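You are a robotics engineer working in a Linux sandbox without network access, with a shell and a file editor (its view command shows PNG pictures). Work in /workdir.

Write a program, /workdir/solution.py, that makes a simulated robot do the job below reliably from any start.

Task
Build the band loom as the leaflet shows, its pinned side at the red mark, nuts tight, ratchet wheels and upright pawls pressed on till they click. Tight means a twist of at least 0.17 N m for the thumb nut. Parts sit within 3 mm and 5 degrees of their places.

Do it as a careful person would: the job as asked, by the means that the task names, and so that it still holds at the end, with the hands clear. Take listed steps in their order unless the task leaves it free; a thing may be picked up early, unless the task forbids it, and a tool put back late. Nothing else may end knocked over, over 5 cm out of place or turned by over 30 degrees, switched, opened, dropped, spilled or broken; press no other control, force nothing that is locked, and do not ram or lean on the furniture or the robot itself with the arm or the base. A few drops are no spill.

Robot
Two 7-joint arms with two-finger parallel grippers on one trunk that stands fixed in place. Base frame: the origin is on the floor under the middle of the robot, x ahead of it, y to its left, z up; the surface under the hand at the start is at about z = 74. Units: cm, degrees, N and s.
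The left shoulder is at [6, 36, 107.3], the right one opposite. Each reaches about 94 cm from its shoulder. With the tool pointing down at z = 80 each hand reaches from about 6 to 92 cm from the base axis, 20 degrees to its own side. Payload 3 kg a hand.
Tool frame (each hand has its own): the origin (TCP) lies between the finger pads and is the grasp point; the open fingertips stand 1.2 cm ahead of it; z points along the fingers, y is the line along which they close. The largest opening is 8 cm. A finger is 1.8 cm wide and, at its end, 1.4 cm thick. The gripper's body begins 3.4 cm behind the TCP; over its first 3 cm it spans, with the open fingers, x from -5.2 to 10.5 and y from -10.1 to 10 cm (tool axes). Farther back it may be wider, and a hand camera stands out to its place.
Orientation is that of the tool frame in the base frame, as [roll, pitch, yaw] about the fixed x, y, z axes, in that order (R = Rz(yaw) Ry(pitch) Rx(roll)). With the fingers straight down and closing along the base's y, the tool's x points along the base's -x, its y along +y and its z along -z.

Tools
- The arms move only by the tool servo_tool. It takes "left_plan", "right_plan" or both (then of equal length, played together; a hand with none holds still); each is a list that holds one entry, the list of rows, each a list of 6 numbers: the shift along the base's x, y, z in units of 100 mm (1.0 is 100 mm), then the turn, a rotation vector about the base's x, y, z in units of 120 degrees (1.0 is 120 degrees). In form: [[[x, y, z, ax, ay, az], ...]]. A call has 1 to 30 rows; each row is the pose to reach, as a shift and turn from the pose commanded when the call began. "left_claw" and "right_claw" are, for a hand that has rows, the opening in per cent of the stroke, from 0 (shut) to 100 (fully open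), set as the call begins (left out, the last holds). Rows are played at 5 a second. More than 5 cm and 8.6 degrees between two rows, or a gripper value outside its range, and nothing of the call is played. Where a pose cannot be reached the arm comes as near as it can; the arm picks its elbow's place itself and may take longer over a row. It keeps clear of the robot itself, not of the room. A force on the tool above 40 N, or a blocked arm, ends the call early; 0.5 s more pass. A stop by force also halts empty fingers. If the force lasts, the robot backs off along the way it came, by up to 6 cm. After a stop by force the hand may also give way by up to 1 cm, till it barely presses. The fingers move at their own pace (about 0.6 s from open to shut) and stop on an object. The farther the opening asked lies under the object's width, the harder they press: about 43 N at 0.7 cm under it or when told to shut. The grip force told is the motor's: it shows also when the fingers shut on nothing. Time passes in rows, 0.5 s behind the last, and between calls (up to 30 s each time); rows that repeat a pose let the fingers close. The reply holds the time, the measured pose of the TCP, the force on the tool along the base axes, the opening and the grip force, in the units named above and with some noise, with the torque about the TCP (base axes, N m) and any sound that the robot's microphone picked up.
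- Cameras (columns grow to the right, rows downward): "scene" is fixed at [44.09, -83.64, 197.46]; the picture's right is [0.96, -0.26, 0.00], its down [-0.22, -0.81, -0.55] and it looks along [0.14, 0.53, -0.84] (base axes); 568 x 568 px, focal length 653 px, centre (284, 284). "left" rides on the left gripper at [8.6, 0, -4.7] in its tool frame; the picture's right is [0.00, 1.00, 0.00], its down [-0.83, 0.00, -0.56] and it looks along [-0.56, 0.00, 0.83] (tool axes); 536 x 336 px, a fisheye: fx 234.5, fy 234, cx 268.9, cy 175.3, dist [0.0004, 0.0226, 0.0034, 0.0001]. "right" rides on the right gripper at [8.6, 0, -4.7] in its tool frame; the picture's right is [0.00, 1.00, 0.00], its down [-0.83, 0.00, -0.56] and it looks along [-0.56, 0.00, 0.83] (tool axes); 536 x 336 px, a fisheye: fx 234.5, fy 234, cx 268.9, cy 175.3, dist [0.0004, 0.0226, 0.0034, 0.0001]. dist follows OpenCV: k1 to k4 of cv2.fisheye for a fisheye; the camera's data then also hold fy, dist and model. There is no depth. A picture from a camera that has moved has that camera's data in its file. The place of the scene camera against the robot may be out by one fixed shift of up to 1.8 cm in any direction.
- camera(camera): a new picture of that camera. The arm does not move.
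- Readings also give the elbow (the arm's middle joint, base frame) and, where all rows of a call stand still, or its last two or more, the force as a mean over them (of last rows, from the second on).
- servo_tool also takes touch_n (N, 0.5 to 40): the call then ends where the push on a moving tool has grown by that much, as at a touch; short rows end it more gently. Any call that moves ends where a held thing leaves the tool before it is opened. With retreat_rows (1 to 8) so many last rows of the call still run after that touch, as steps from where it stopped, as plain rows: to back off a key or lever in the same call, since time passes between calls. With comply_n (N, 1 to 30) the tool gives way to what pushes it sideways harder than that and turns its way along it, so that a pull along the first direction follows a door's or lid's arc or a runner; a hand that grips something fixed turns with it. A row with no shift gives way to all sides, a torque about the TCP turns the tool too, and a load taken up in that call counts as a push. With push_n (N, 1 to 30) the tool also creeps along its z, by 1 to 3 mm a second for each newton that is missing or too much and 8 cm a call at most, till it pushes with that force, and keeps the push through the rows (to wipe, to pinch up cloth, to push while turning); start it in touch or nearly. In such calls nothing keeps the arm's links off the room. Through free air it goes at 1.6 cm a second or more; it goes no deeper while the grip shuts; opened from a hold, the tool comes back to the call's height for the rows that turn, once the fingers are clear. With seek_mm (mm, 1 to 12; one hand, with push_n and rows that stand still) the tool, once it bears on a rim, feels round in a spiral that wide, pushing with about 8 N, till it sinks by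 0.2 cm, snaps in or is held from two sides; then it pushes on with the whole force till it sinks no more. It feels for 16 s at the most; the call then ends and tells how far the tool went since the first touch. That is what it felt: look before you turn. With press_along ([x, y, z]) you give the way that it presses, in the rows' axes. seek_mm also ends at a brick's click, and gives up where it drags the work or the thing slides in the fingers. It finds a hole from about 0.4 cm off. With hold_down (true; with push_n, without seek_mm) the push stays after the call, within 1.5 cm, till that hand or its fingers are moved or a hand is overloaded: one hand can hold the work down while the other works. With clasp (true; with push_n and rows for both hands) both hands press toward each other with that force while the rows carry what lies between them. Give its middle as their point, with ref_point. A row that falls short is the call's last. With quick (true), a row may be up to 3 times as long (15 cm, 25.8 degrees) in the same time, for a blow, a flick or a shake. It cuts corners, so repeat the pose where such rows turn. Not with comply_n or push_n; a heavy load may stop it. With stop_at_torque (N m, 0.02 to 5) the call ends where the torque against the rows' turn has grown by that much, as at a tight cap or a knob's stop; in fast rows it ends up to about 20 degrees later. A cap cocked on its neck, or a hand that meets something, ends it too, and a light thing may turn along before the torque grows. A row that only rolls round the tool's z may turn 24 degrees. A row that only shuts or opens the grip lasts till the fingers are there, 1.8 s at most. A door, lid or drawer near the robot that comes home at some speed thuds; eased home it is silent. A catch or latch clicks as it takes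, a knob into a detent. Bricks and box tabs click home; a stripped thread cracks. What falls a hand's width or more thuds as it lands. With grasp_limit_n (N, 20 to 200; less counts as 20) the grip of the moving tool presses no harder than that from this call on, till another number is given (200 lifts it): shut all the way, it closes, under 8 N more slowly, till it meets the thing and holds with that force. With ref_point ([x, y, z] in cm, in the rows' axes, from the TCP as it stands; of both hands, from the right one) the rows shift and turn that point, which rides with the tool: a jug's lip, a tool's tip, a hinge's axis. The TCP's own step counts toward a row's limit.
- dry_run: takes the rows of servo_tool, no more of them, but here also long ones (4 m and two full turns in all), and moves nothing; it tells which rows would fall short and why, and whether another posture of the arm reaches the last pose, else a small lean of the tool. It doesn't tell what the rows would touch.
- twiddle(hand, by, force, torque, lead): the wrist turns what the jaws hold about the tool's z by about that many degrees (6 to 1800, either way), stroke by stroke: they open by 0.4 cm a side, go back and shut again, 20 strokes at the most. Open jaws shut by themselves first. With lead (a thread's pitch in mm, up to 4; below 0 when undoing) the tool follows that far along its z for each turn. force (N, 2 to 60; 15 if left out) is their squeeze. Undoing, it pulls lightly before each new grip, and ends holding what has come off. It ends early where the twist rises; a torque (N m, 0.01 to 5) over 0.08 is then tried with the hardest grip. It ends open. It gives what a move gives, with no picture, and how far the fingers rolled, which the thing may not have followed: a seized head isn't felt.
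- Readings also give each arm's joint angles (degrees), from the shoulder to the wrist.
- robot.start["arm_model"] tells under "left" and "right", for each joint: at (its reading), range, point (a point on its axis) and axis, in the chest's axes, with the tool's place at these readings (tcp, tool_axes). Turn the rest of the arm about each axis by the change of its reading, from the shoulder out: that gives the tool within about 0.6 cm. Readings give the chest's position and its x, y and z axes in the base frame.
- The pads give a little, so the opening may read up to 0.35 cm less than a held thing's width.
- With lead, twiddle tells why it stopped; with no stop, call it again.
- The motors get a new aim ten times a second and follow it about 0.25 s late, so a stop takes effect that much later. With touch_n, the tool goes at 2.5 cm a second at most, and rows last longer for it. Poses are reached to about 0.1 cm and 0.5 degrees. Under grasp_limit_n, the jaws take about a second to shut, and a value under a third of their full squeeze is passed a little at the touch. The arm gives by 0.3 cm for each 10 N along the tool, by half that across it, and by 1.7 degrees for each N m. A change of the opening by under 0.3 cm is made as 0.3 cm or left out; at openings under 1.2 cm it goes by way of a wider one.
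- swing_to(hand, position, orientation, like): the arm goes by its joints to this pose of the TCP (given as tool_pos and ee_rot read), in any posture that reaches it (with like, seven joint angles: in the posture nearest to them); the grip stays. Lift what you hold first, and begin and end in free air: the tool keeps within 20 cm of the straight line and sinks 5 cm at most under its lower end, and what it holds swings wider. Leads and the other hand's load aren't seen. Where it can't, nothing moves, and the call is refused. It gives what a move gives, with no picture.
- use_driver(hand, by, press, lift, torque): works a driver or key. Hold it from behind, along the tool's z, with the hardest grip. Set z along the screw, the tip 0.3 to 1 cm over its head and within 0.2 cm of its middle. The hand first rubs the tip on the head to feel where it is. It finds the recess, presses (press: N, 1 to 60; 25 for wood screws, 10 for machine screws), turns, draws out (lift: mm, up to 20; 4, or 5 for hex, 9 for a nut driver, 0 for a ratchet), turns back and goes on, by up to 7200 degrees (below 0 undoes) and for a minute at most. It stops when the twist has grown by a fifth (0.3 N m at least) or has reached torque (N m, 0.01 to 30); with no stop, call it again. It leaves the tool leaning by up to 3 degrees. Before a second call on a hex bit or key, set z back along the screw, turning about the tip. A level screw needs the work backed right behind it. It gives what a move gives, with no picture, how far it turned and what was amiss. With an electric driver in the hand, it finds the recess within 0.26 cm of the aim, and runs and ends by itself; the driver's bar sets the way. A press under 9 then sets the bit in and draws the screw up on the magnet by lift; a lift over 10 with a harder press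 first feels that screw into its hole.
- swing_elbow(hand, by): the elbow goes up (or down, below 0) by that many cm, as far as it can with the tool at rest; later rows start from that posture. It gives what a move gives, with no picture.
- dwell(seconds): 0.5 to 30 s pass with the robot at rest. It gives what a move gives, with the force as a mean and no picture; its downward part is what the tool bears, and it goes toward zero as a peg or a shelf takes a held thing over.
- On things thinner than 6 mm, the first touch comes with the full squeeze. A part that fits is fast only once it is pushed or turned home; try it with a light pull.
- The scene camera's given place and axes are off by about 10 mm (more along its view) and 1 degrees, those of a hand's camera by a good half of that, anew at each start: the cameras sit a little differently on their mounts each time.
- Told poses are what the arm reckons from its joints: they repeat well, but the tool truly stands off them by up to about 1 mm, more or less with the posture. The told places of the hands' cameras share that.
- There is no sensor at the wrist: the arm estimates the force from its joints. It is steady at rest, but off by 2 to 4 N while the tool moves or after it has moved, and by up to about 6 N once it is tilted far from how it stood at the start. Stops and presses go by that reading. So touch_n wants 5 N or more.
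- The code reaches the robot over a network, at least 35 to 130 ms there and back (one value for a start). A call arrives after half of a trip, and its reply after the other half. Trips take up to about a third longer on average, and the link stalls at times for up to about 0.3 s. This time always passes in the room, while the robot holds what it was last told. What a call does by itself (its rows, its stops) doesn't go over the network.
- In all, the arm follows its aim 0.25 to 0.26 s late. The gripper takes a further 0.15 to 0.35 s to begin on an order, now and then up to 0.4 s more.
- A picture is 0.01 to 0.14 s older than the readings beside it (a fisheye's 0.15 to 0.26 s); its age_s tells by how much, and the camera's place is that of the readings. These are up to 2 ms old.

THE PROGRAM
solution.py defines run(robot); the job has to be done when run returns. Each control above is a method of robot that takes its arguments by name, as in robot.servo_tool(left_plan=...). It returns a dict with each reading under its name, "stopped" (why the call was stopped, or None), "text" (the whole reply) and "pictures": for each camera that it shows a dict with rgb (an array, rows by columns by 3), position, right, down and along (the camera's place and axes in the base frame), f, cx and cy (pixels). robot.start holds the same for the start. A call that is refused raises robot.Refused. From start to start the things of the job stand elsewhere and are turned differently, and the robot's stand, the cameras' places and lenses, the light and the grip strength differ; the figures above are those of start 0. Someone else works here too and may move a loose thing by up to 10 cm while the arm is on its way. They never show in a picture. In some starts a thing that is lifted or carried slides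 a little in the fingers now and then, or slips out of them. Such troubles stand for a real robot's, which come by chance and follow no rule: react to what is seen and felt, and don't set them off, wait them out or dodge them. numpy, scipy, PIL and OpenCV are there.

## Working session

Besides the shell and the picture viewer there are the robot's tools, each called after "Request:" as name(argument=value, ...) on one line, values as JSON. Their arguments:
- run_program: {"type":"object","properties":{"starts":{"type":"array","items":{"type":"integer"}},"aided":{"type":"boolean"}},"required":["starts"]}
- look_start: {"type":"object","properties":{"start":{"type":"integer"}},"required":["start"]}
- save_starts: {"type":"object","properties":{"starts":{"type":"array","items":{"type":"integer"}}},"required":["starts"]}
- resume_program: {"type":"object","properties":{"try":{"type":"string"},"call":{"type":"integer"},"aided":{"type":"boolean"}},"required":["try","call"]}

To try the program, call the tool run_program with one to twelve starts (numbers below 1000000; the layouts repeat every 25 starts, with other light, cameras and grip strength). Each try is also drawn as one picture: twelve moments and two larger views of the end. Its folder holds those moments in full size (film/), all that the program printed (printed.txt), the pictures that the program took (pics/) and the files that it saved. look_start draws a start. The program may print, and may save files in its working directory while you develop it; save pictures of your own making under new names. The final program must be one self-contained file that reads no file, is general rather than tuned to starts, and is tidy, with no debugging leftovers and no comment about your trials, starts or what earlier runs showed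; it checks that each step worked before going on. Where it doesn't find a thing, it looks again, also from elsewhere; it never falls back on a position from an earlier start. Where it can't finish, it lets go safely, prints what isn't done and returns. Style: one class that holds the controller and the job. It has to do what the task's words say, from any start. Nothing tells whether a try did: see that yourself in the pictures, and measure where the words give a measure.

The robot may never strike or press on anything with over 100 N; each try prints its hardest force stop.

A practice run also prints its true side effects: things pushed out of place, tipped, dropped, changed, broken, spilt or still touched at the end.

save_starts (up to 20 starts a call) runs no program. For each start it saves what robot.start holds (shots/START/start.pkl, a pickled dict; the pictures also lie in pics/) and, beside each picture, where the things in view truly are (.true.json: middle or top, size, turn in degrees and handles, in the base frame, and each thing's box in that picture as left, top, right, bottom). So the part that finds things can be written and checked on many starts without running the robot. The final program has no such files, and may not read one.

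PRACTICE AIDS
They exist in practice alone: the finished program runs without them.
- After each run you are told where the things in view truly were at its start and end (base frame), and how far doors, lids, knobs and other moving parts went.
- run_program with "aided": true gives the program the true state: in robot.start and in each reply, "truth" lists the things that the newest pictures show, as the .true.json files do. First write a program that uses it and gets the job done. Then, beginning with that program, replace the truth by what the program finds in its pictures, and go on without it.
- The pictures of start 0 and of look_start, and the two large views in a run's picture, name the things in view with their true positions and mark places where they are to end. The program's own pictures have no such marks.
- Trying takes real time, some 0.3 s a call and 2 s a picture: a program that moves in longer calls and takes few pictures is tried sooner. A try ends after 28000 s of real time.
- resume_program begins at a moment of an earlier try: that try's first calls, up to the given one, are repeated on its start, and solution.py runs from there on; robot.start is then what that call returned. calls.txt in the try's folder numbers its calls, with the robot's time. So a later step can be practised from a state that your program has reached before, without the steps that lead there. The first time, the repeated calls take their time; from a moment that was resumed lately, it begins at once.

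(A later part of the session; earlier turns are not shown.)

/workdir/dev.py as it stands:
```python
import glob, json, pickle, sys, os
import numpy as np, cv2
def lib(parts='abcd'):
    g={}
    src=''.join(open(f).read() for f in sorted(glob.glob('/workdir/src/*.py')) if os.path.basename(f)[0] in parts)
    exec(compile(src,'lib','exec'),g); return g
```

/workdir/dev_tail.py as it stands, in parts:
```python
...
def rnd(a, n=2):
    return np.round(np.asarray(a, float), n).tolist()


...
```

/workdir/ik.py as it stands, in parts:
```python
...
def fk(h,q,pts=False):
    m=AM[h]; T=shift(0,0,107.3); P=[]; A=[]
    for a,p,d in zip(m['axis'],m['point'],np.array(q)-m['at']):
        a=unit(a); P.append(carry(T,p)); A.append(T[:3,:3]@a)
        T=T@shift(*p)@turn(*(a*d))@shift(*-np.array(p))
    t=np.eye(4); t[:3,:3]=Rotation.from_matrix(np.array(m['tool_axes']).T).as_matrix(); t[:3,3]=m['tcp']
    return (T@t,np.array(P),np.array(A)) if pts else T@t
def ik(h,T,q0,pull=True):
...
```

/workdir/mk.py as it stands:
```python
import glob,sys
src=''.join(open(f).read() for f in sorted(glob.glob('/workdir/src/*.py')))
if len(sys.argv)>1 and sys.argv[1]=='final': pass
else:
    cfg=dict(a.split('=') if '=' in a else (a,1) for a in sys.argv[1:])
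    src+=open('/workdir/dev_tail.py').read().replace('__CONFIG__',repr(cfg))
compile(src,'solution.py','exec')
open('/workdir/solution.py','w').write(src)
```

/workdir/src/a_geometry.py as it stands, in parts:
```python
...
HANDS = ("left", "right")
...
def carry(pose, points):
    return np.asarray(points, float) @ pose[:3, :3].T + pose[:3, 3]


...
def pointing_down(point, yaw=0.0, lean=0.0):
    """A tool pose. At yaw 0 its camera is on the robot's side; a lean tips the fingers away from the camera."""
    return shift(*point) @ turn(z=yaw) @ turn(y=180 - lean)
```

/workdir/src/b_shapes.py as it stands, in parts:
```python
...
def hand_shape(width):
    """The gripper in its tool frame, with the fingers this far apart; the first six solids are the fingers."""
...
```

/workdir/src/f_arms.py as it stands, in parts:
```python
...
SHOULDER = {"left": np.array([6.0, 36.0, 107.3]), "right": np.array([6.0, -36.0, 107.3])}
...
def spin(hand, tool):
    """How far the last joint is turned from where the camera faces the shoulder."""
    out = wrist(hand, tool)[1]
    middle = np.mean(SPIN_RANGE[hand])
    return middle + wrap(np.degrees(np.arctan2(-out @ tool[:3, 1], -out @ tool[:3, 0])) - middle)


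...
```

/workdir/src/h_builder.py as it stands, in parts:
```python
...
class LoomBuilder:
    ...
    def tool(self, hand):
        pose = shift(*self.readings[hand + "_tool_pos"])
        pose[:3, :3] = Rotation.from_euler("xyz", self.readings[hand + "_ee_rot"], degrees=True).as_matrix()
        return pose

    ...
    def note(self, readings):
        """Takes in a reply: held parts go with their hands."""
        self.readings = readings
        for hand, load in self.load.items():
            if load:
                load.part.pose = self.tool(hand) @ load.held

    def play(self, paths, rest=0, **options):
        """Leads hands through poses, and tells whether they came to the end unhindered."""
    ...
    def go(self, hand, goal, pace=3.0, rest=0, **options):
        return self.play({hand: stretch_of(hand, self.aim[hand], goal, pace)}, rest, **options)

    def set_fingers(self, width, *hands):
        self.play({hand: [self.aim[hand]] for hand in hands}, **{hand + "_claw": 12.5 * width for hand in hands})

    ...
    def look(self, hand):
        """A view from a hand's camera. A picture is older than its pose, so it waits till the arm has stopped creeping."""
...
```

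Request:
resume_program(try="017_start0", call=361)

```text
start 0: the program ran to its end; ended at 953 s after 58 calls; force stops 0; side effects: none; picture: runs/019_start0/film.png
truly, at the start (base frame, cm): loom base middle [72.5, -10.0, 80.5], turned -90.0 degrees; pinned side panel middle [72.3, 11.2, 79.3], turned -1.0 degrees; plain side panel middle [72.4, 17.8, 79.3], turned 179.0 degrees; end board middle [77.9, 38.6, 76.9], turned -91.0 degrees; end board middle [77.8, 33.9, 76.9], turned -91.0 degrees; rigid heddle middle [77.7, 28.9, 82.2], turned -91.0 degrees; warp beam middle [70.6, -32.0, 76.9], turned -98.0 degrees; guide roller middle [69.6, -44.0, 76.9], turned -98.0 degrees; top rail middle [54.9, -3.0, 74.6], turned -89.0 degrees; cloth beam middle [69.8, -38.0, 76.9], turned -98.0 degrees; guide roller middle [68.9, -49.0, 76.9], turned -98.0 degrees; top rail middle [61.4, -9.1, 74.6], turned -86.0 degrees; ratchet wheel middle [86.9, -21.6, 75.1], turned -8.0 degrees; pawl middle [56.0, 25.8, 74.6], turned 6.0 degrees; ratchet wheel middle [88.0, -45.1, 75.1], turned -48.0 degrees; pawl middle [67.1, 33.0, 74.6], turned -54.0 degrees
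truly, at the end (base frame, cm): loom base middle [59.4, -9.6, 80.5], turned -89.0 degrees; pinned side panel middle [54.1, -9.7, 79.5], turned -89.0 degrees; plain side panel middle [64.1, -9.6, 79.5], turned 91.0 degrees; end board middle [59.4, -21.8, 78.5], turned 90.0 degrees; end board middle [59.2, 2.6, 78.5], turned 90.0 degrees; rigid heddle middle [59.4, -9.6, 83.8], turned -89.0 degrees; warp beam middle [58.5, 0.2, 83.7], turned -89.0 degrees; guide roller middle [59.3, -14.4, 83.9], turned -89.0 degrees; top rail middle [54.6, -9.6, 85.1], turned -89.0 degrees; cloth beam middle [58.8, -19.4, 83.7], turned -89.0 degrees; guide roller middle [59.2, -4.9, 83.9], turned -90.0 degrees; top rail middle [64.1, -9.6, 85.1], turned -89.0 degrees; ratchet wheel middle [86.9, -21.6, 75.1], turned -8.0 degrees; pawl middle [56.0, 25.8, 74.6], turned 6.0 degrees; ratchet wheel middle [88.0, -45.1, 75.1], turned -48.0 degrees; pawl middle [67.1, 33.0, 74.6], turned -54.0 degrees
   pick nut right at [64.3, -56.6, 75.4] z[0.0, -0.0, -1.0] cost 1.3 -> [64.3, -24.8, 85.8]
   #354 fit0 nut share 0.85 n62 step [0.12, 0.14, -0.03, 0.0, 0.01, 0.68]
   #354 colour nut 0.93 n122
   #361 fit1 held nut share 0.84 n60 step [-0.06, 0.0, -0.03, 0.0, 0.25, -0.06]
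   #361 fit2 base share 0.79 n629 step [-0.12, -0.09, 0.03, -0.0, -0.01, 0.56]
   #364 lined up in 3: miss [0.004, 0.036, 0.008, -0.002, -0.391, -0.035]
   #365 servo_tool {'touch_n': 6} stop=stopped in row 7 (right hand): the force on the tool changed by as muc r p[64.31, -24.82, 88.4] F[0.8, 0.4, 1.1] w2.35
after touch [0.06, -0.04, 1.19] [0.8, 0.4, 1.1]
   #366 servo_tool {'seek_mm': 3, 'push_n': 6, 'press_along': [0, 0, -1]} stop=stopped in row 3 (right hand): it sank and bears again, or is held fro r p[64.36, -24.6, 87.71] F[0.4, 0.9, 1.2] w2.35
   #366 TEXT the right tool went since the first touch: [0.02, 0.21, -0.7] | stopped in row 3 (right hand): it sank and bears again, or is held from two sides; the commanded pose is now the measured one
after seek [-0.16, 0.02, 0.5] [0.4, 0.9, 1.2]
shut spin 190.2 F [1.7, -2.3, 1.1] Tz 0.08 w 2.4 -175.1 [27.21, -39.29, 131.88]
rolled spin -99.8 F [1.5, -3.3, 0.3] Tz 0.06 w 2.4 92.5 [25.3, -28.77, 132.7]
shut spin 189.9 F [1.3, -0.1, 0.5] Tz -0.01 w 2.4 -174.8 [27.2, -39.21, 131.88]
rolled spin -100.0 F [-1.4, -0.7, 1.8] Tz 0.02 w 2.4 92.9 [25.2, -28.77, 132.69]
shut spin 190.1 F [1.2, -0.1, -0.1] Tz 0.03 w 2.35 -174.9 [27.2, -39.31, 131.91]
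rolled spin -99.8 F [2.3, 0.5, -2.4] Tz -0.07 w 2.35 92.6 [25.2, -28.8, 132.69]
shut spin 190.1 F [1.7, -0.2, 0.1] Tz 0.0 w 2.42 -175.1 [27.2, -39.3, 131.9]
rolled spin -100.2 F [-3.0, 0.0, 1.3] Tz 0.07 w 2.42 92.9 [25.31, -28.68, 132.6]
shut spin 190.2 F [1.8, -0.3, 0.3] Tz -0.1 w 2.38 -175.2 [27.2, -39.29, 131.9]
rolled spin -100.3 F [-2.5, -0.9, 0.2] Tz -0.01 w 2.38 93.1 [25.29, -28.69, 132.7]
shut spin 190.1 F [2.1, 0.4, 0.9] Tz 0.01 w 2.35 -174.1 [27.3, -39.7, 131.79]
rolled spin -99.9 F [2.2, 0.0, -1.9] Tz 0.0 w 2.35 93.3 [25.29, -29.0, 132.69]
== end: call 407 t=953 cpu=6
```

```bash
cd /workdir && cat > s2.py <<'EOF'
hand = 'right'
P = b.P
flat = P[:2] - SHOULDER[hand][:2]; y0 = np.degrees(np.arctan2(flat[1], flat[0]))
def at(s): return pointing_down(P, y0 + s)
def roll(a, c, step=23, **k):
    n = int(np.ceil(abs(c - a) / step))
    return b.play({hand: [at(a + (c - a) * i / n) for i in range(1, n + 1)]}, **k)
s = -100; total = 1740; n = 0
for k in range(60):
    if s < -80:
        b.set_fingers(3.4, hand); roll(s, 170, rest=1); s = 170; b.set_fingers(0, hand); print('regrip')
    d = 20 if n == 0 else 10
    roll(s, s - d, 10, rest=2); s -= d; total += d
    r = b.readings
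    T = r[hand + '_wrist_torque'][2]
    print(total, 'lag %.1f' % (spin(hand, b.tool(hand)) - s), 'Fz', r[hand + '_force'][2], 'Tz', T, r.get('heard', ''))
    if abs(T) > 0.2:
        n += 1
        if n > 14: break
b.look(hand)
EOF
python3 mk.py from=019_start0/ck_end.pkl script=s2.py
```

```text
(no output)
```

Request:
resume_program(try="019_start0", call=419)

```text
start 0: the program ran to its end; ended at 1062 s after 79 calls; force stops 0; side effects: wr loom nut3 is still touched; picture: runs/020_start0/film.png
truly, at the start (base frame, cm): loom base middle [72.5, -10.0, 80.5], turned -90.0 degrees; pinned side panel middle [72.3, 11.2, 79.3], turned -1.0 degrees; plain side panel middle [72.4, 17.8, 79.3], turned 179.0 degrees; end board middle [77.9, 38.6, 76.9], turned -91.0 degrees; end board middle [77.8, 33.9, 76.9], turned -91.0 degrees; rigid heddle middle [77.7, 28.9, 82.2], turned -91.0 degrees; warp beam middle [70.6, -32.0, 76.9], turned -98.0 degrees; guide roller middle [69.6, -44.0, 76.9], turned -98.0 degrees; top rail middle [54.9, -3.0, 74.6], turned -89.0 degrees; cloth beam middle [69.8, -38.0, 76.9], turned -98.0 degrees; guide roller middle [68.9, -49.0, 76.9], turned -98.0 degrees; top rail middle [61.4, -9.1, 74.6], turned -86.0 degrees; ratchet wheel middle [86.9, -21.6, 75.1], turned -8.0 degrees; pawl middle [56.0, 25.8, 74.6], turned 6.0 degrees; ratchet wheel middle [88.0, -45.1, 75.1], turned -48.0 degrees; pawl middle [67.1, 33.0, 74.6], turned -54.0 degrees
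truly, at the end (base frame, cm): loom base middle [59.4, -9.6, 80.5], turned -89.0 degrees; pinned side panel middle [54.1, -9.6, 79.5], turned -89.0 degrees; plain side panel middle [64.1, -9.5, 79.5], turned 91.0 degrees; end board middle [59.4, -21.8, 78.5], turned 91.0 degrees; end board middle [59.2, 2.6, 78.5], turned 91.0 degrees; rigid heddle middle [59.4, -9.6, 83.8], turned -89.0 degrees; warp beam middle [58.5, 0.3, 83.7], turned -89.0 degrees; guide roller middle [59.3, -14.3, 83.9], turned -89.0 degrees; top rail middle [54.6, -9.6, 85.1], turned -89.0 degrees; cloth beam middle [58.8, -19.4, 83.7], turned -89.0 degrees; guide roller middle [59.2, -4.8, 83.9], turned -89.0 degrees; top rail middle [64.1, -9.5, 85.1], turned -89.0 degrees; ratchet wheel middle [86.9, -21.6, 75.1], turned -8.0 degrees; pawl middle [56.0, 25.8, 74.6], turned 6.0 degrees; ratchet wheel middle [88.0, -45.1, 75.1], turned -48.0 degrees; pawl middle [67.1, 33.0, 74.6], turned -54.0 degrees
regrip
1760 lag -0.1 Fz 0.2 Tz -0.01 
1780 lag -0.0 Fz 0.5 Tz -0.13 
1800 lag 0.1 Fz 1.1 Tz 0.02 
1820 lag 0.0 Fz 0.5 Tz 0.03 
1840 lag -0.1 Fz 0.6 Tz -0.05 
1860 lag 0.0 Fz 0.6 Tz 0.04 
1880 lag -0.1 Fz 1.4 Tz 0.0 
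1900 lag 0.2 Fz 1.0 Tz 0.02 
1920 lag -0.2 Fz -0.5 Tz 0.12 
1940 lag -0.2 Fz 0.8 Tz -0.07 
1960 lag -0.2 Fz 0.9 Tz 0.11 
1980 lag -0.0 Fz -1.8 Tz 0.02 
2000 lag -0.0 Fz -1.9 Tz -0.01 
regrip
2020 lag -0.3 Fz 1.1 Tz -0.08 
2040 lag -0.0 Fz 1.6 Tz -0.05 
2060 lag -0.0 Fz 1.5 Tz -0.08 
2080 lag 0.1 Fz -0.2 Tz 0.03 
2100 lag -0.0 Fz -0.1 Tz 0.01 
2120 lag -0.1 Fz 1.2 Tz -0.13 
2140 lag -0.0 Fz -1.3 Tz -0.05 
2160 lag -0.1 Fz -1.9 Tz 0.03 
2180 lag 0.4 Fz -3.3 Tz 0.13 
2200 lag 0.2 Fz -1.4 Tz 0.0 
2220 lag 0.7 Fz 0.8 Tz 0.11 
2240 lag 0.2 Fz 0.4 Tz 0.06 
2260 lag 0.7 Fz 0.4 Tz 0.24 
regrip
2270 lag 0.1 Fz 0.8 Tz -0.01 
2280 lag 0.6 Fz 1.0 Tz 0.4 
2290 lag 0.6 Fz 2.1 Tz 0.1 
2300 lag 0.4 Fz 0.9 Tz -0.1 
2310 lag 0.9 Fz 2.7 Tz 0.25 
2320 lag 0.4 Fz -0.4 Tz 0.09 
2330 lag 0.2 Fz 0.3 Tz -0.06 
2340 lag 0.5 Fz 0.5 Tz 0.29 
2350 lag 0.6 Fz -0.2 Tz 0.19 
2360 lag 0.2 Fz 0.1 Tz -0.07 
2370 lag 0.5 Fz 1.4 Tz 0.32 
2380 lag 0.5 Fz 0.7 Tz 0.11 
2390 lag 0.1 Fz 0.7 Tz -0.04 
2400 lag 0.5 Fz 1.9 Tz 0.33 
2410 lag 0.5 Fz 1.5 Tz 0.15 
2420 lag -0.1 Fz 0.9 Tz 0.03 
2430 lag 0.6 Fz 0.4 Tz 0.32 
2440 lag 0.4 Fz -0.1 Tz 0.14 
2450 lag 0.1 Fz 0.9 Tz -0.08 
2460 lag 0.7 Fz 0.6 Tz 0.13 
2470 lag 0.6 Fz 2.0 Tz 0.15 
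2480 lag 0.1 Fz 0.0 Tz 0.15 
2490 lag 0.3 Fz -0.3 Tz 0.26 
2500 lag 0.5 Fz 0.4 Tz 0.34 
2510 lag 0.3 Fz 0.2 Tz 0.03 
2520 lag 0.5 Fz -0.2 Tz 0.19 
regrip
2530 lag 0.3 Fz 1.4 Tz 0.0 
2540 lag 0.4 Fz 0.2 Tz 0.29 
2550 lag 0.7 Fz 1.0 Tz 0.14 
2560 lag 0.3 Fz 0.9 Tz 0.18 
2570 lag 0.4 Fz -0.2 Tz 0.17 
2580 lag 0.6 Fz 2.0 Tz 0.34 
2590 lag 0.3 Fz 2.8 Tz 0.1 
2600 lag 0.4 Fz 0.8 Tz 0.13 
== end: call 486 t=1061 cpu=0
```

```bash
cd /workdir && cat > s2.py <<'EOF'
hand = 'right'
P = b.P.copy()
flat = P[:2] - SHOULDER[hand][:2]; y0 = np.degrees(np.arctan2(flat[1], flat[0]))
def at(s): return pointing_down(P, y0 + s)
def roll(a, c, step=23, **k):
    n = int(np.ceil(abs(c - a) / step))
    return b.play({hand: [at(a + (c - a) * i / n) for i in range(1, n + 1)]}, **k)
s = spin(hand, b.tool(hand))
b.set_fingers(3.4, hand)
P[2] = 87.12
b.go(hand, at(s), 0.2, rest=2); b.set_fingers(0, hand)
print(b.readings[hand + '_grasp_force'], b.readings[hand + '_tool_pos'])
T = []
for k in range(20):
    roll(s, s - 4, 2, rest=1); s -= 4
    T.append((b.readings[hand + '_wrist_torque'][2], rnd(spin(hand, b.tool(hand)) - s, 1)))
print(T)
b.set_fingers(3.4, hand)
P[2] = 87.5
b.go(hand, at(s), 0.2, rest=2)
for tq in (0.2, 0.5):
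    r = b.robot.twiddle(hand=hand, by=120, lead=1.0, torque=tq); b.note(r); b.aim[hand] = b.tool(hand)
    print(r['stopped'])
    b.go(hand, at(s), 0.2, rest=2)
P[2] = 87.25
b.go(hand, at(s), 0.2, rest=2); b.set_fingers(0, hand)
T = []
for k in range(25):
    roll(s, s + 4, 2, rest=1); s += 4
    T.append((b.readings[hand + '_wrist_torque'][2], rnd(spin(hand, b.tool(hand)) - s, 1)))
print(T)
EOF
python3 mk.py from=020_start0/ck_end.pkl script=s2.py
```

```text
(no output)
```

Request:
resume_program(try="020_start0", call=498)

```text
start 0: the program ran to its end; ended at 1154 s after 56 calls; force stops 0; side effects: wr loom nut3 is still touched; picture: runs/021_start0/film.png
truly, at the start (base frame, cm): loom base middle [72.5, -10.0, 80.5], turned -90.0 degrees; pinned side panel middle [72.3, 11.2, 79.3], turned -1.0 degrees; plain side panel middle [72.4, 17.8, 79.3], turned 179.0 degrees; end board middle [77.9, 38.6, 76.9], turned -91.0 degrees; end board middle [77.8, 33.9, 76.9], turned -91.0 degrees; rigid heddle middle [77.7, 28.9, 82.2], turned -91.0 degrees; warp beam middle [70.6, -32.0, 76.9], turned -98.0 degrees; guide roller middle [69.6, -44.0, 76.9], turned -98.0 degrees; top rail middle [54.9, -3.0, 74.6], turned -89.0 degrees; cloth beam middle [69.8, -38.0, 76.9], turned -98.0 degrees; guide roller middle [68.9, -49.0, 76.9], turned -98.0 degrees; top rail middle [61.4, -9.1, 74.6], turned -86.0 degrees; ratchet wheel middle [86.9, -21.6, 75.1], turned -8.0 degrees; pawl middle [56.0, 25.8, 74.6], turned 6.0 degrees; ratchet wheel middle [88.0, -45.1, 75.1], turned -48.0 degrees; pawl middle [67.1, 33.0, 74.6], turned -54.0 degrees
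truly, at the end (base frame, cm): loom base middle [59.4, -9.6, 80.5], turned -89.0 degrees; pinned side panel middle [54.1, -9.6, 79.5], turned -89.0 degrees; plain side panel middle [64.1, -9.5, 79.6], turned 91.0 degrees; end board middle [59.4, -21.8, 78.5], turned 91.0 degrees; end board middle [59.2, 2.6, 78.5], turned 90.0 degrees; rigid heddle middle [59.4, -9.6, 83.8], turned -89.0 degrees; warp beam middle [58.5, 0.3, 83.7], turned -89.0 degrees; guide roller middle [59.3, -14.3, 83.9], turned -90.0 degrees; top rail middle [54.6, -9.6, 85.1], turned -89.0 degrees; cloth beam middle [58.8, -19.4, 83.7], turned -89.0 degrees; guide roller middle [59.2, -4.8, 83.9], turned -90.0 degrees; top rail middle [64.1, -9.5, 85.1], turned -89.0 degrees; ratchet wheel middle [86.9, -21.6, 75.1], turned -8.0 degrees; pawl middle [56.0, 25.8, 74.6], turned 6.0 degrees; ratchet wheel middle [88.0, -45.1, 75.1], turned -48.0 degrees; pawl middle [67.1, 33.0, 74.6], turned -54.0 degrees
43.2 [64.32, -24.54, 87.1]
[(0.46, 0.7), (0.57, 0.8), (0.46, 0.7), (0.5, 0.4), (0.25, 0.5), (0.23, 0.3), (0.08, -0.1), (0.22, 0.2), (0.18, 0.6), (0.31, 0.5), (0.23, 0.7), (0.03, 0.2), (0.08, 0.3), (0.1, 0.1), (0.0, 0.2), (0.2, 0.2), (0.32, 0.7), (0.22, 0.5), (0.21, 0.6), (0.3, 0.5)]
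   #512 twiddle {'hand': 'right', 'by': 120, 'lead': 1.0, 'torque': 0.2} stop=the twist at the wrist rose to the torque asked for r p[64.33, -24.53, 87.47] F[1.1, -0.2, 0.8] w3.87
   #512 TEXT fingers rolled: 2.0 | strokes: 2 | stopped: the twist at the wrist rose to the torque asked for
the twist at the wrist rose to the torque asked for
   #514 twiddle {'hand': 'right', 'by': 120, 'lead': 1.0, 'torque': 0.5} stop=- r p[64.28, -24.61, 87.5] F[1.2, 0.3, 0.6] w3.83
   #514 TEXT fingers rolled: 120.0 | strokes: 2
None
[(-0.04, -0.1), (-0.03, 0.1), (0.05, 0.0), (-0.14, -0.4), (-0.29, -0.5), (-0.22, -0.4), (-0.22, -0.4), (-0.07, -0.4), (-0.2, -0.2), (0.05, 0.1), (0.09, 0.3), (-0.12, -0.2), (-0.2, -0.5), (-0.19, -0.5), (-0.29, -0.4), (-0.18, -0.4), (-0.25, -0.1), (-0.1, 0.1), (0.07, 0.1), (-0.16, -0.0), (-0.27, -0.3), (-0.43, -0.7), (-0.45, -0.5), (-0.23, -0.2), (-0.28, -0.3)]
== end: call 542 t=1154 cpu=0
```

```bash
cd /workdir && cat ik.py && cat t16.py && python3 t16.py | cut -c1-220 | head -30
```

```text
import dev,pickle
globals().update(dev.lib('ab'))
from scipy.optimize import least_squares
st=pickle.load(open('shots/0/start.pkl','rb')); AM=st['arm_model']
def fk(h,q,pts=False):
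    m=AM[h]; T=shift(0,0,107.3); P=[]; A=[]
    for a,p,d in zip(m['axis'],m['point'],np.array(q)-m['at']):
        a=unit(a); P.append(carry(T,p)); A.append(T[:3,:3]@a)
        T=T@shift(*p)@turn(*(a*d))@shift(*-np.array(p))
    t=np.eye(4); t[:3,:3]=Rotation.from_matrix(np.array(m['tool_axes']).T).as_matrix(); t[:3,3]=m['tcp']
    return (T@t,np.array(P),np.array(A)) if pts else T@t
def ik(h,T,q0,pull=True):
    lo,hi=np.array(AM[h]['range']).T; q=np.array(q0,float)
    for i in range(150):
        F,P,A=fk(h,q,True); e=gap(F,T); e[3:]*=.5
        J=np.vstack([np.radians(np.cross(A,F[:3,3]-P)).T,.5*A.T])
        Ji=J.T@np.linalg.inv(J@J.T+.002*np.eye(6))
        x=(q-(lo+hi)/2)/((hi-lo)/2); g=-x**5*8*(i<120)
        d=Ji@e+(np.eye(7)-Ji@J)@g; d*=min(1,10/abs(d).max()); q=np.clip(q+d,lo,hi)
    F,P,A=fk(h,q,True)
    return q,np.linalg.norm(gap(F,T)),np.minimum(q-lo,hi-q).min(),P
if __name__=='__main__':
    rng=np.random.default_rng(0)
    for h,ys,z in (('right',(-26,-5,16),83.7),('left',(-23,-5,13),80.7)):
      for y in ys:
        for name,yaw,lean in (('up',180,-70),('up',180,-90),('down',0,50),('down',0,70)):
            T=pointing_down((54,y,z),yaw,lean); out=[]
            for k in range(8):
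                q0=np.array(AM[h]['at'])+rng.normal(size=7)*(10,10,20,10,100,20,80)
                q,e,m,P=ik(h,T,q0)
                if e<.2 and not any(abs(q-o[1]).max()<30 for o in out): out.append((m,q,P))
            out.sort(key=lambda o:-o[0])
            print(h,y,name,lean,' | '.join('m%.0f q%s elb%s wr%s'%(m,q.round().astype(int).tolist(),P[3].round().astype(int).tolist(),P[4].round().astype(int).tolist()) for m,q,P in out[:2]))
from data import *
for s in range(25):
    T=truth(s); f=lambda k:[p for kk,p in T if kk==k]
    def d(p): return min(np.linalg.norm(p[:2,3]-SHOULDER[h][:2]) for h in HANDS)
    b=f('base')
    def xy(k): return ' '.join('(%.0f,%.0f,%.0f)'%(*p[:2,3],heading(p)) for p in f(k))
    print(s,'base',xy('base'),'wheels',' '.join('(%.0f,%.0f)d%.1f'%(*p[:2,3],d(p)) for p in f('wheel')),'plain',xy('plain'),'hed',xy('heddle'),'warp',xy('warp'),'pawl',' '.join('(%.0f,%.0f)'%tuple(p[:2,3]) for p in f('pawl')))
0 base (72,-10,-90) wheels (87,-22)d82.2 (88,-45)d82.5 plain (72,18,179) hed (78,29,-91) warp (71,-32,-98) pawl (56,24) (66,32)
1 base (76,-0,-88) wheels (92,-15)d88.5 (93,-36)d87.0 plain (73,27,180) hed (72,38,-106) warp (67,-24,-90) pawl (59,41) (56,51)
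2 base (73,-9,-84) wheels (88,-35)d82.0 (89,-50)d84.0 plain (68,19,176) hed (73,29,-107) warp (74,-35,-97) pawl (57,26) (64,31)
3 base (76,-16,-90) wheels (92,-34)d85.9 (90,-53)d85.2 plain (81,13,-175) hed (81,24,-107) warp (76,-41,-85) pawl (62,17) (62,38)
4 base (72,-10,-90) wheels (87,-24)d82.1 (84,-37)d77.9 plain (70,18,175) hed (68,29,-84) warp (69,-32,-90) pawl (55,25) (59,38)
5 base (75,-5,-89) wheels (87,-32)d81.5 (80,-31)d74.0 plain (72,22,-179) hed (84,29,-76) warp (69,-29,-88) pawl (67,33) (72,37)
6 base (76,-15,-91) wheels (84,-38)d77.6 (81,-48)d76.3 plain (71,13,179) hed (74,25,-118) warp (71,-40,-97) pawl (55,23) (58,28)
7 base (78,-11,-86) wheels (80,-36)d74.1 (91,-47)d85.9 plain (77,19,-173) hed (73,28,-92) warp (68,-33,-89) pawl (60,32) (62,45)
8 base (76,-6,-86) wheels (92,-28)d86.6 (92,-36)d85.7 plain (71,23,-178) hed (74,34,-113) warp (71,-29,-84) pawl (62,32) (61,40)
9 base (77,3,-91) wheels (89,-20)d84.2 (88,-37)d81.8 plain (79,32,178) hed (78,45,-102) warp (74,-18,-90) pawl (65,43) (65,51)
10 base (80,-10,-83) wheels (87,-35)d81.2 (90,-51)d85.1 plain (78,19,179) hed (75,29,-88) warp (75,-35,-98) pawl (64,26) (64,36)
11 base (73,-6,93) wheels (90,-20)d85.4 (92,-38)d86.3 plain (73,24,-179) hed (77,32,-114) warp (70,-27,-89) pawl (62,35) (63,47)
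12 base (72,-16,-87) wheels (91,-50)d86.0 (81,-40)d74.8 plain (69,13,-174) hed (75,21,-76) warp (69,-38,-90) pawl (64,23) (61,32)
13 base (80,-9,-95) wheels (87,-34)d81.2 (89,-45)d83.4 plain (70,18,180) hed (80,24,-88) warp (71,-32,-105) pawl (61,27) (69,39)
14 base (73,-6,-94) wheels (89,-26)d83.6 (88,-36)d82.3 plain (78,23,175) hed (84,31,-91) warp (70,-30,-83) pawl (59,33) (56,27)
15 base (74,-10,-82) wheels (82,-37)d76.2 (95,-41)d88.8 plain (71,19,-175) hed (68,29,-74) warp (70,-37,-94) pawl (57,28) (56,40)
16 base (83,-5,-91) wheels (86,-36)d80.4 (78,-52)d73.3 plain (68,22,-180) hed (77,32,-79) warp (72,-26,-88) pawl (59,31) (66,37)
17 base (78,-10,-93) wheels (88,-38)d81.6 (87,-48)d82.2 plain (73,19,-173) hed (74,30,-60) warp (70,-33,-67) pawl (57,26) (58,31)
18 base (82,6,-86) wheels (80,-16)d77.1 (87,-21)d82.7 plain (70,34,180) hed (86,41,-77) warp (70,-18,-93) pawl (75,45) (56,47)
19 base (79,-10,-61) wheels (92,-32)d85.6 (82,-47)d76.5 plain (70,18,180) hed (79,29,-78) warp (69,-32,-90) pawl (62,31) (58,41)
20 base (72,4,-87) wheels (86,-9)d84.6 (93,-31)d87.2 plain (70,34,180) hed (73,41,-95) warp (69,-18,-94) pawl (60,41) (60,57)
21 base (75,-4,-89) wheels (87,-24)d82.1 (87,-31)d81.6 plain (68,23,-179) hed (80,34,-65) warp (72,-27,-100) pawl (63,33) (57,31)
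22 base (79,-15,-117) wheels (84,-43)d78.5 (84,-51)d79.1 plain (72,13,180) hed (81,23,-128) warp (70,-37,-92) pawl (67,21) (67,32)
23 base (80,6,-89) wheels (85,-20)d80.9 (88,-33)d81.8 plain (72,34,177) hed (84,42,-79) warp (72,-17,-86) pawl (65,44) (68,54)
24 base (81,-16,-100) wheels (86,-42)d80.3 (89,-54)d84.7 plain (74,14,-177) hed (78,22,-95) warp (74,-41,-111) pawl (56,23) (68,39)
```

```bash
cd /workdir && cat > t22.py <<'EOF'
from ik import *
print({h:AM[h]['range'] for h in HANDS})
rng=np.random.default_rng(0)
for h,ys in (('right',(-26,-10,5,16)),('left',(-26,-10,5,16))):
  for y in ys:
    for x,z in ((52,83.7),(40,98)):
        T=pointing_down((x,y,z),180,-90); out=[]
        for k in range(10):
            q0=np.array(AM[h]['at'])+rng.normal(size=7)*(30,20,30,10,100,20,80)
            q,e,m,P=ik(h,T,q0)
            if e<.2 and not any(abs(q-o[1]).max()<30 for o in out): out.append((m,q,P))
        out.sort(key=lambda o:-o[0])
        print(h,x,y,' | '.join('m%.0f q%s elb%s wr%s'%(m,q.round().astype(int).tolist(),P[3].round().astype(int).tolist(),P[4].round().astype(int).tolist()) for m,q,P in out[:2]).replace(', ',','))
EOF
python3 t22.py
```

```text
{'left': [[-164.0, 164.0], [-99.0, 99.0], [-164.0, 164.0], [6.0, 174.0], [-164.0, 164.0], [-33.0, 179.0], [-209.0, 119.0]], 'right': [[-164.0, 164.0], [-99.0, 99.0], [-164.0, 164.0], [6.0, 174.0], [-164.0, 164.0], [-33.0, 179.0], [-209.0, 119.0]]}
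right 52 -26 m21 q[79,43,-43,153,-140,77,25] elb[16,-12,126] wr[31,-22,92] | m19 q[-76,79,51,155,145,83,-64] elb[20,-65,108] wr[31,-34,88]
right 40 -26 
right 52 -10 m32 q[59,33,-13,142,-131,81,0] elb[20,-16,129] wr[31,-10,92] | m8 q[-47,91,56,145,154,103,-72] elb[32,-54,102] wr[31,-18,86]
right 40 -10 m14 q[-24,-53,89,160,-105,34,-1] elb[-14,-18,127] wr[19,-10,107] | m10 q[1,-9,60,164,-116,74,-15] elb[5,-29,139] wr[19,-12,106]
right 52 5 m46 q[68,41,-11,122,-118,75,-12] elb[18,-12,126] wr[31,3,92] | m0 q[-21,99,64,127,162,110,-74] elb[37,-40,99] wr[31,-3,86]
right 40 5 m34 q[-35,-49,102,140,-85,40,-21] elb[-10,-15,127] wr[19,2,106] | m33 q[33,15,38,141,-112,89,-28] elb[16,-24,136] wr[19,1,106]
right 52 16 m49 q[73,50,-13,102,-108,71,-23] elb[16,-8,121] wr[31,13,92]
right 40 16 m52 q[55,26,20,122,-108,88,-35] elb[15,-17,132] wr[19,11,105] | m38 q[-43,-61,106,122,-65,36,-37] elb[-10,-11,121] wr[19,11,105]
left 52 -26 m36 q[80,63,-20,80,-95,65,-35] elb[14,5,115] wr[31,-21,91] | m19 q[-77,-80,124,81,-59,42,-40] elb[5,3,108] wr[31,-20,90]
left 40 -26 m61 q[85,38,-10,100,-95,77,-41] elb[10,10,127] wr[19,-20,105] | m33 q[-53,-66,112,102,-53,42,-50] elb[-6,7,117] wr[19,-19,104]
left 52 -10 m50 q[69,44,-10,114,-114,74,-17] elb[17,10,124] wr[31,-7,92]
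left 40 -10 m41 q[50,19,24,133,-109,87,-30] elb[15,21,135] wr[19,-6,106]
left 52 5 m39 q[68,36,-17,135,-125,76,-3] elb[18,14,128] wr[31,5,92] | m5 q[-38,94,58,140,157,106,-73] elb[35,50,101] wr[31,13,86]
left 40 5 m19 q[-28,-31,94,155,-103,54,-12] elb[-5,21,134] wr[19,7,107] | m17 q[24,1,41,157,-114,82,-20] elb[10,28,139] wr[19,8,106]
left 52 16 m27 q[72,35,-29,147,-133,77,10] elb[17,14,129] wr[31,15,92] | m12 q[-58,87,53,150,151,96,-70] elb[28,59,104] wr[31,24,87]
left 40 16 m2 q[48,-12,5,172,-125,78,-15] elb[6,34,140] wr[19,18,106] | m0 q[143,81,-55,172,55,-33,-115] elb[-15,11,108] wr[19,24,94]
```

```bash
cd /workdir && cat > t22.py <<'EOF'
from ik import *
np.set_printoptions(precision=0,suppress=True,linewidth=200)
for h,s in (('right',-1),('left',1)):
  for park in ((42,48*s,104),(50,45*s,106)):
    q0,e,m,P=ik(h,pointing_down(park),AM[h]['at'])
    print(h,'park',q0,m.round(),P[3])
    for p in ((56,15*s,106),(60,25*s,108),(62,36*s,108)):
        q,e,m,P=ik(h,pointing_down(p,180,-90),[50,25,10,135,-118,80,-15])
        path=[fk(h,q0+(q-q0)*t) for t in np.linspace(0,1,11)]
        low=min(carry(T,hand_shape(3.0).skin)[:,2].min() for T in path)
        print('  ',p,q,'m%.0f'%m,'elb',P[3],'low %.0f'%low,'mid',path[5][:3,3], 'xmax %.0f'%max(T[0,3] for T in path))
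EOF
python3 t22.py
```

```text
right park [ -9. -28.  -9. 151.  -5.  57. -14.] 23.0 [ -2. -36. 139.]
   (56, -15, 106) [  29.   -7.    2.  149. -143.   59.  -21.] m21 elb [ 10. -34. 140.] low 100 mid [ 50. -43. 104.] xmax 57
   (60, -25, 108) [  23.  -10.   -8.  148. -160.   51.  -14.] m4 elb [  9. -36. 140.] low 101 mid [ 51. -48. 107.] xmax 60
   (62, -36, 108) [  21.   -9.  -20.  147. -164.   48.   -4.] m0 elb [  9. -38. 140.] low 100 mid [ 50. -54. 106.] xmax 61
right park [ -6. -16.  -5. 138.  -2.  58. -10.] 36.0 [  5. -37. 140.]
   (56, -15, 106) [  29.   -7.    2.  149. -143.   59.  -21.] m21 elb [ 10. -34. 140.] low 100 mid [ 54. -40. 105.] xmax 58
   (60, -25, 108) [  23.  -10.   -8.  148. -160.   51.  -14.] m4 elb [  9. -36. 140.] low 101 mid [ 56. -46. 107.] xmax 61
   (62, -36, 108) [  21.   -9.  -20.  147. -164.   48.   -4.] m0 elb [  9. -38. 140.] low 101 mid [ 55. -52. 107.] xmax 61
left park [ -5. -28. -13. 151.  -7.  57. -12.] 23.0 [ -2.  37. 139.]
   (56, 15, 106) [  29.   -7.    3.  149. -143.   59.  -21.] m21 elb [ 10.  34. 140.] low 100 mid [ 51.  43. 105.] xmax 57
   (60, 25, 108) [  23.  -10.   -8.  148. -160.   51.  -14.] m4 elb [  9.  36. 140.] low 101 mid [ 52.  48. 107.] xmax 60
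   (62, 36, 108) [  20.   -9.  -20.  147. -164.   48.   -4.] m0 elb [  9.  38. 140.] low 100 mid [ 51.  54. 106.] xmax 61
left park [ -3. -16.  -8. 138.  -3.  58.  -9.] 36.0 [  5.  37. 140.]
   (56, 15, 106) [  29.   -7.    3.  149. -143.   59.  -21.] m21 elb [ 10.  34. 140.] low 100 mid [ 54.  40. 105.] xmax 58
   (60, 25, 108) [  23.  -10.   -8.  148. -160.   51.  -14.] m4 elb [  9.  36. 140.] low 101 mid [ 56.  46. 107.] xmax 61
   (62, 36, 108) [  20.   -9.  -20.  147. -164.   48.   -4.] m0 elb [  9.  38. 140.] low 101 mid [ 55.  52. 107.] xmax 61
```

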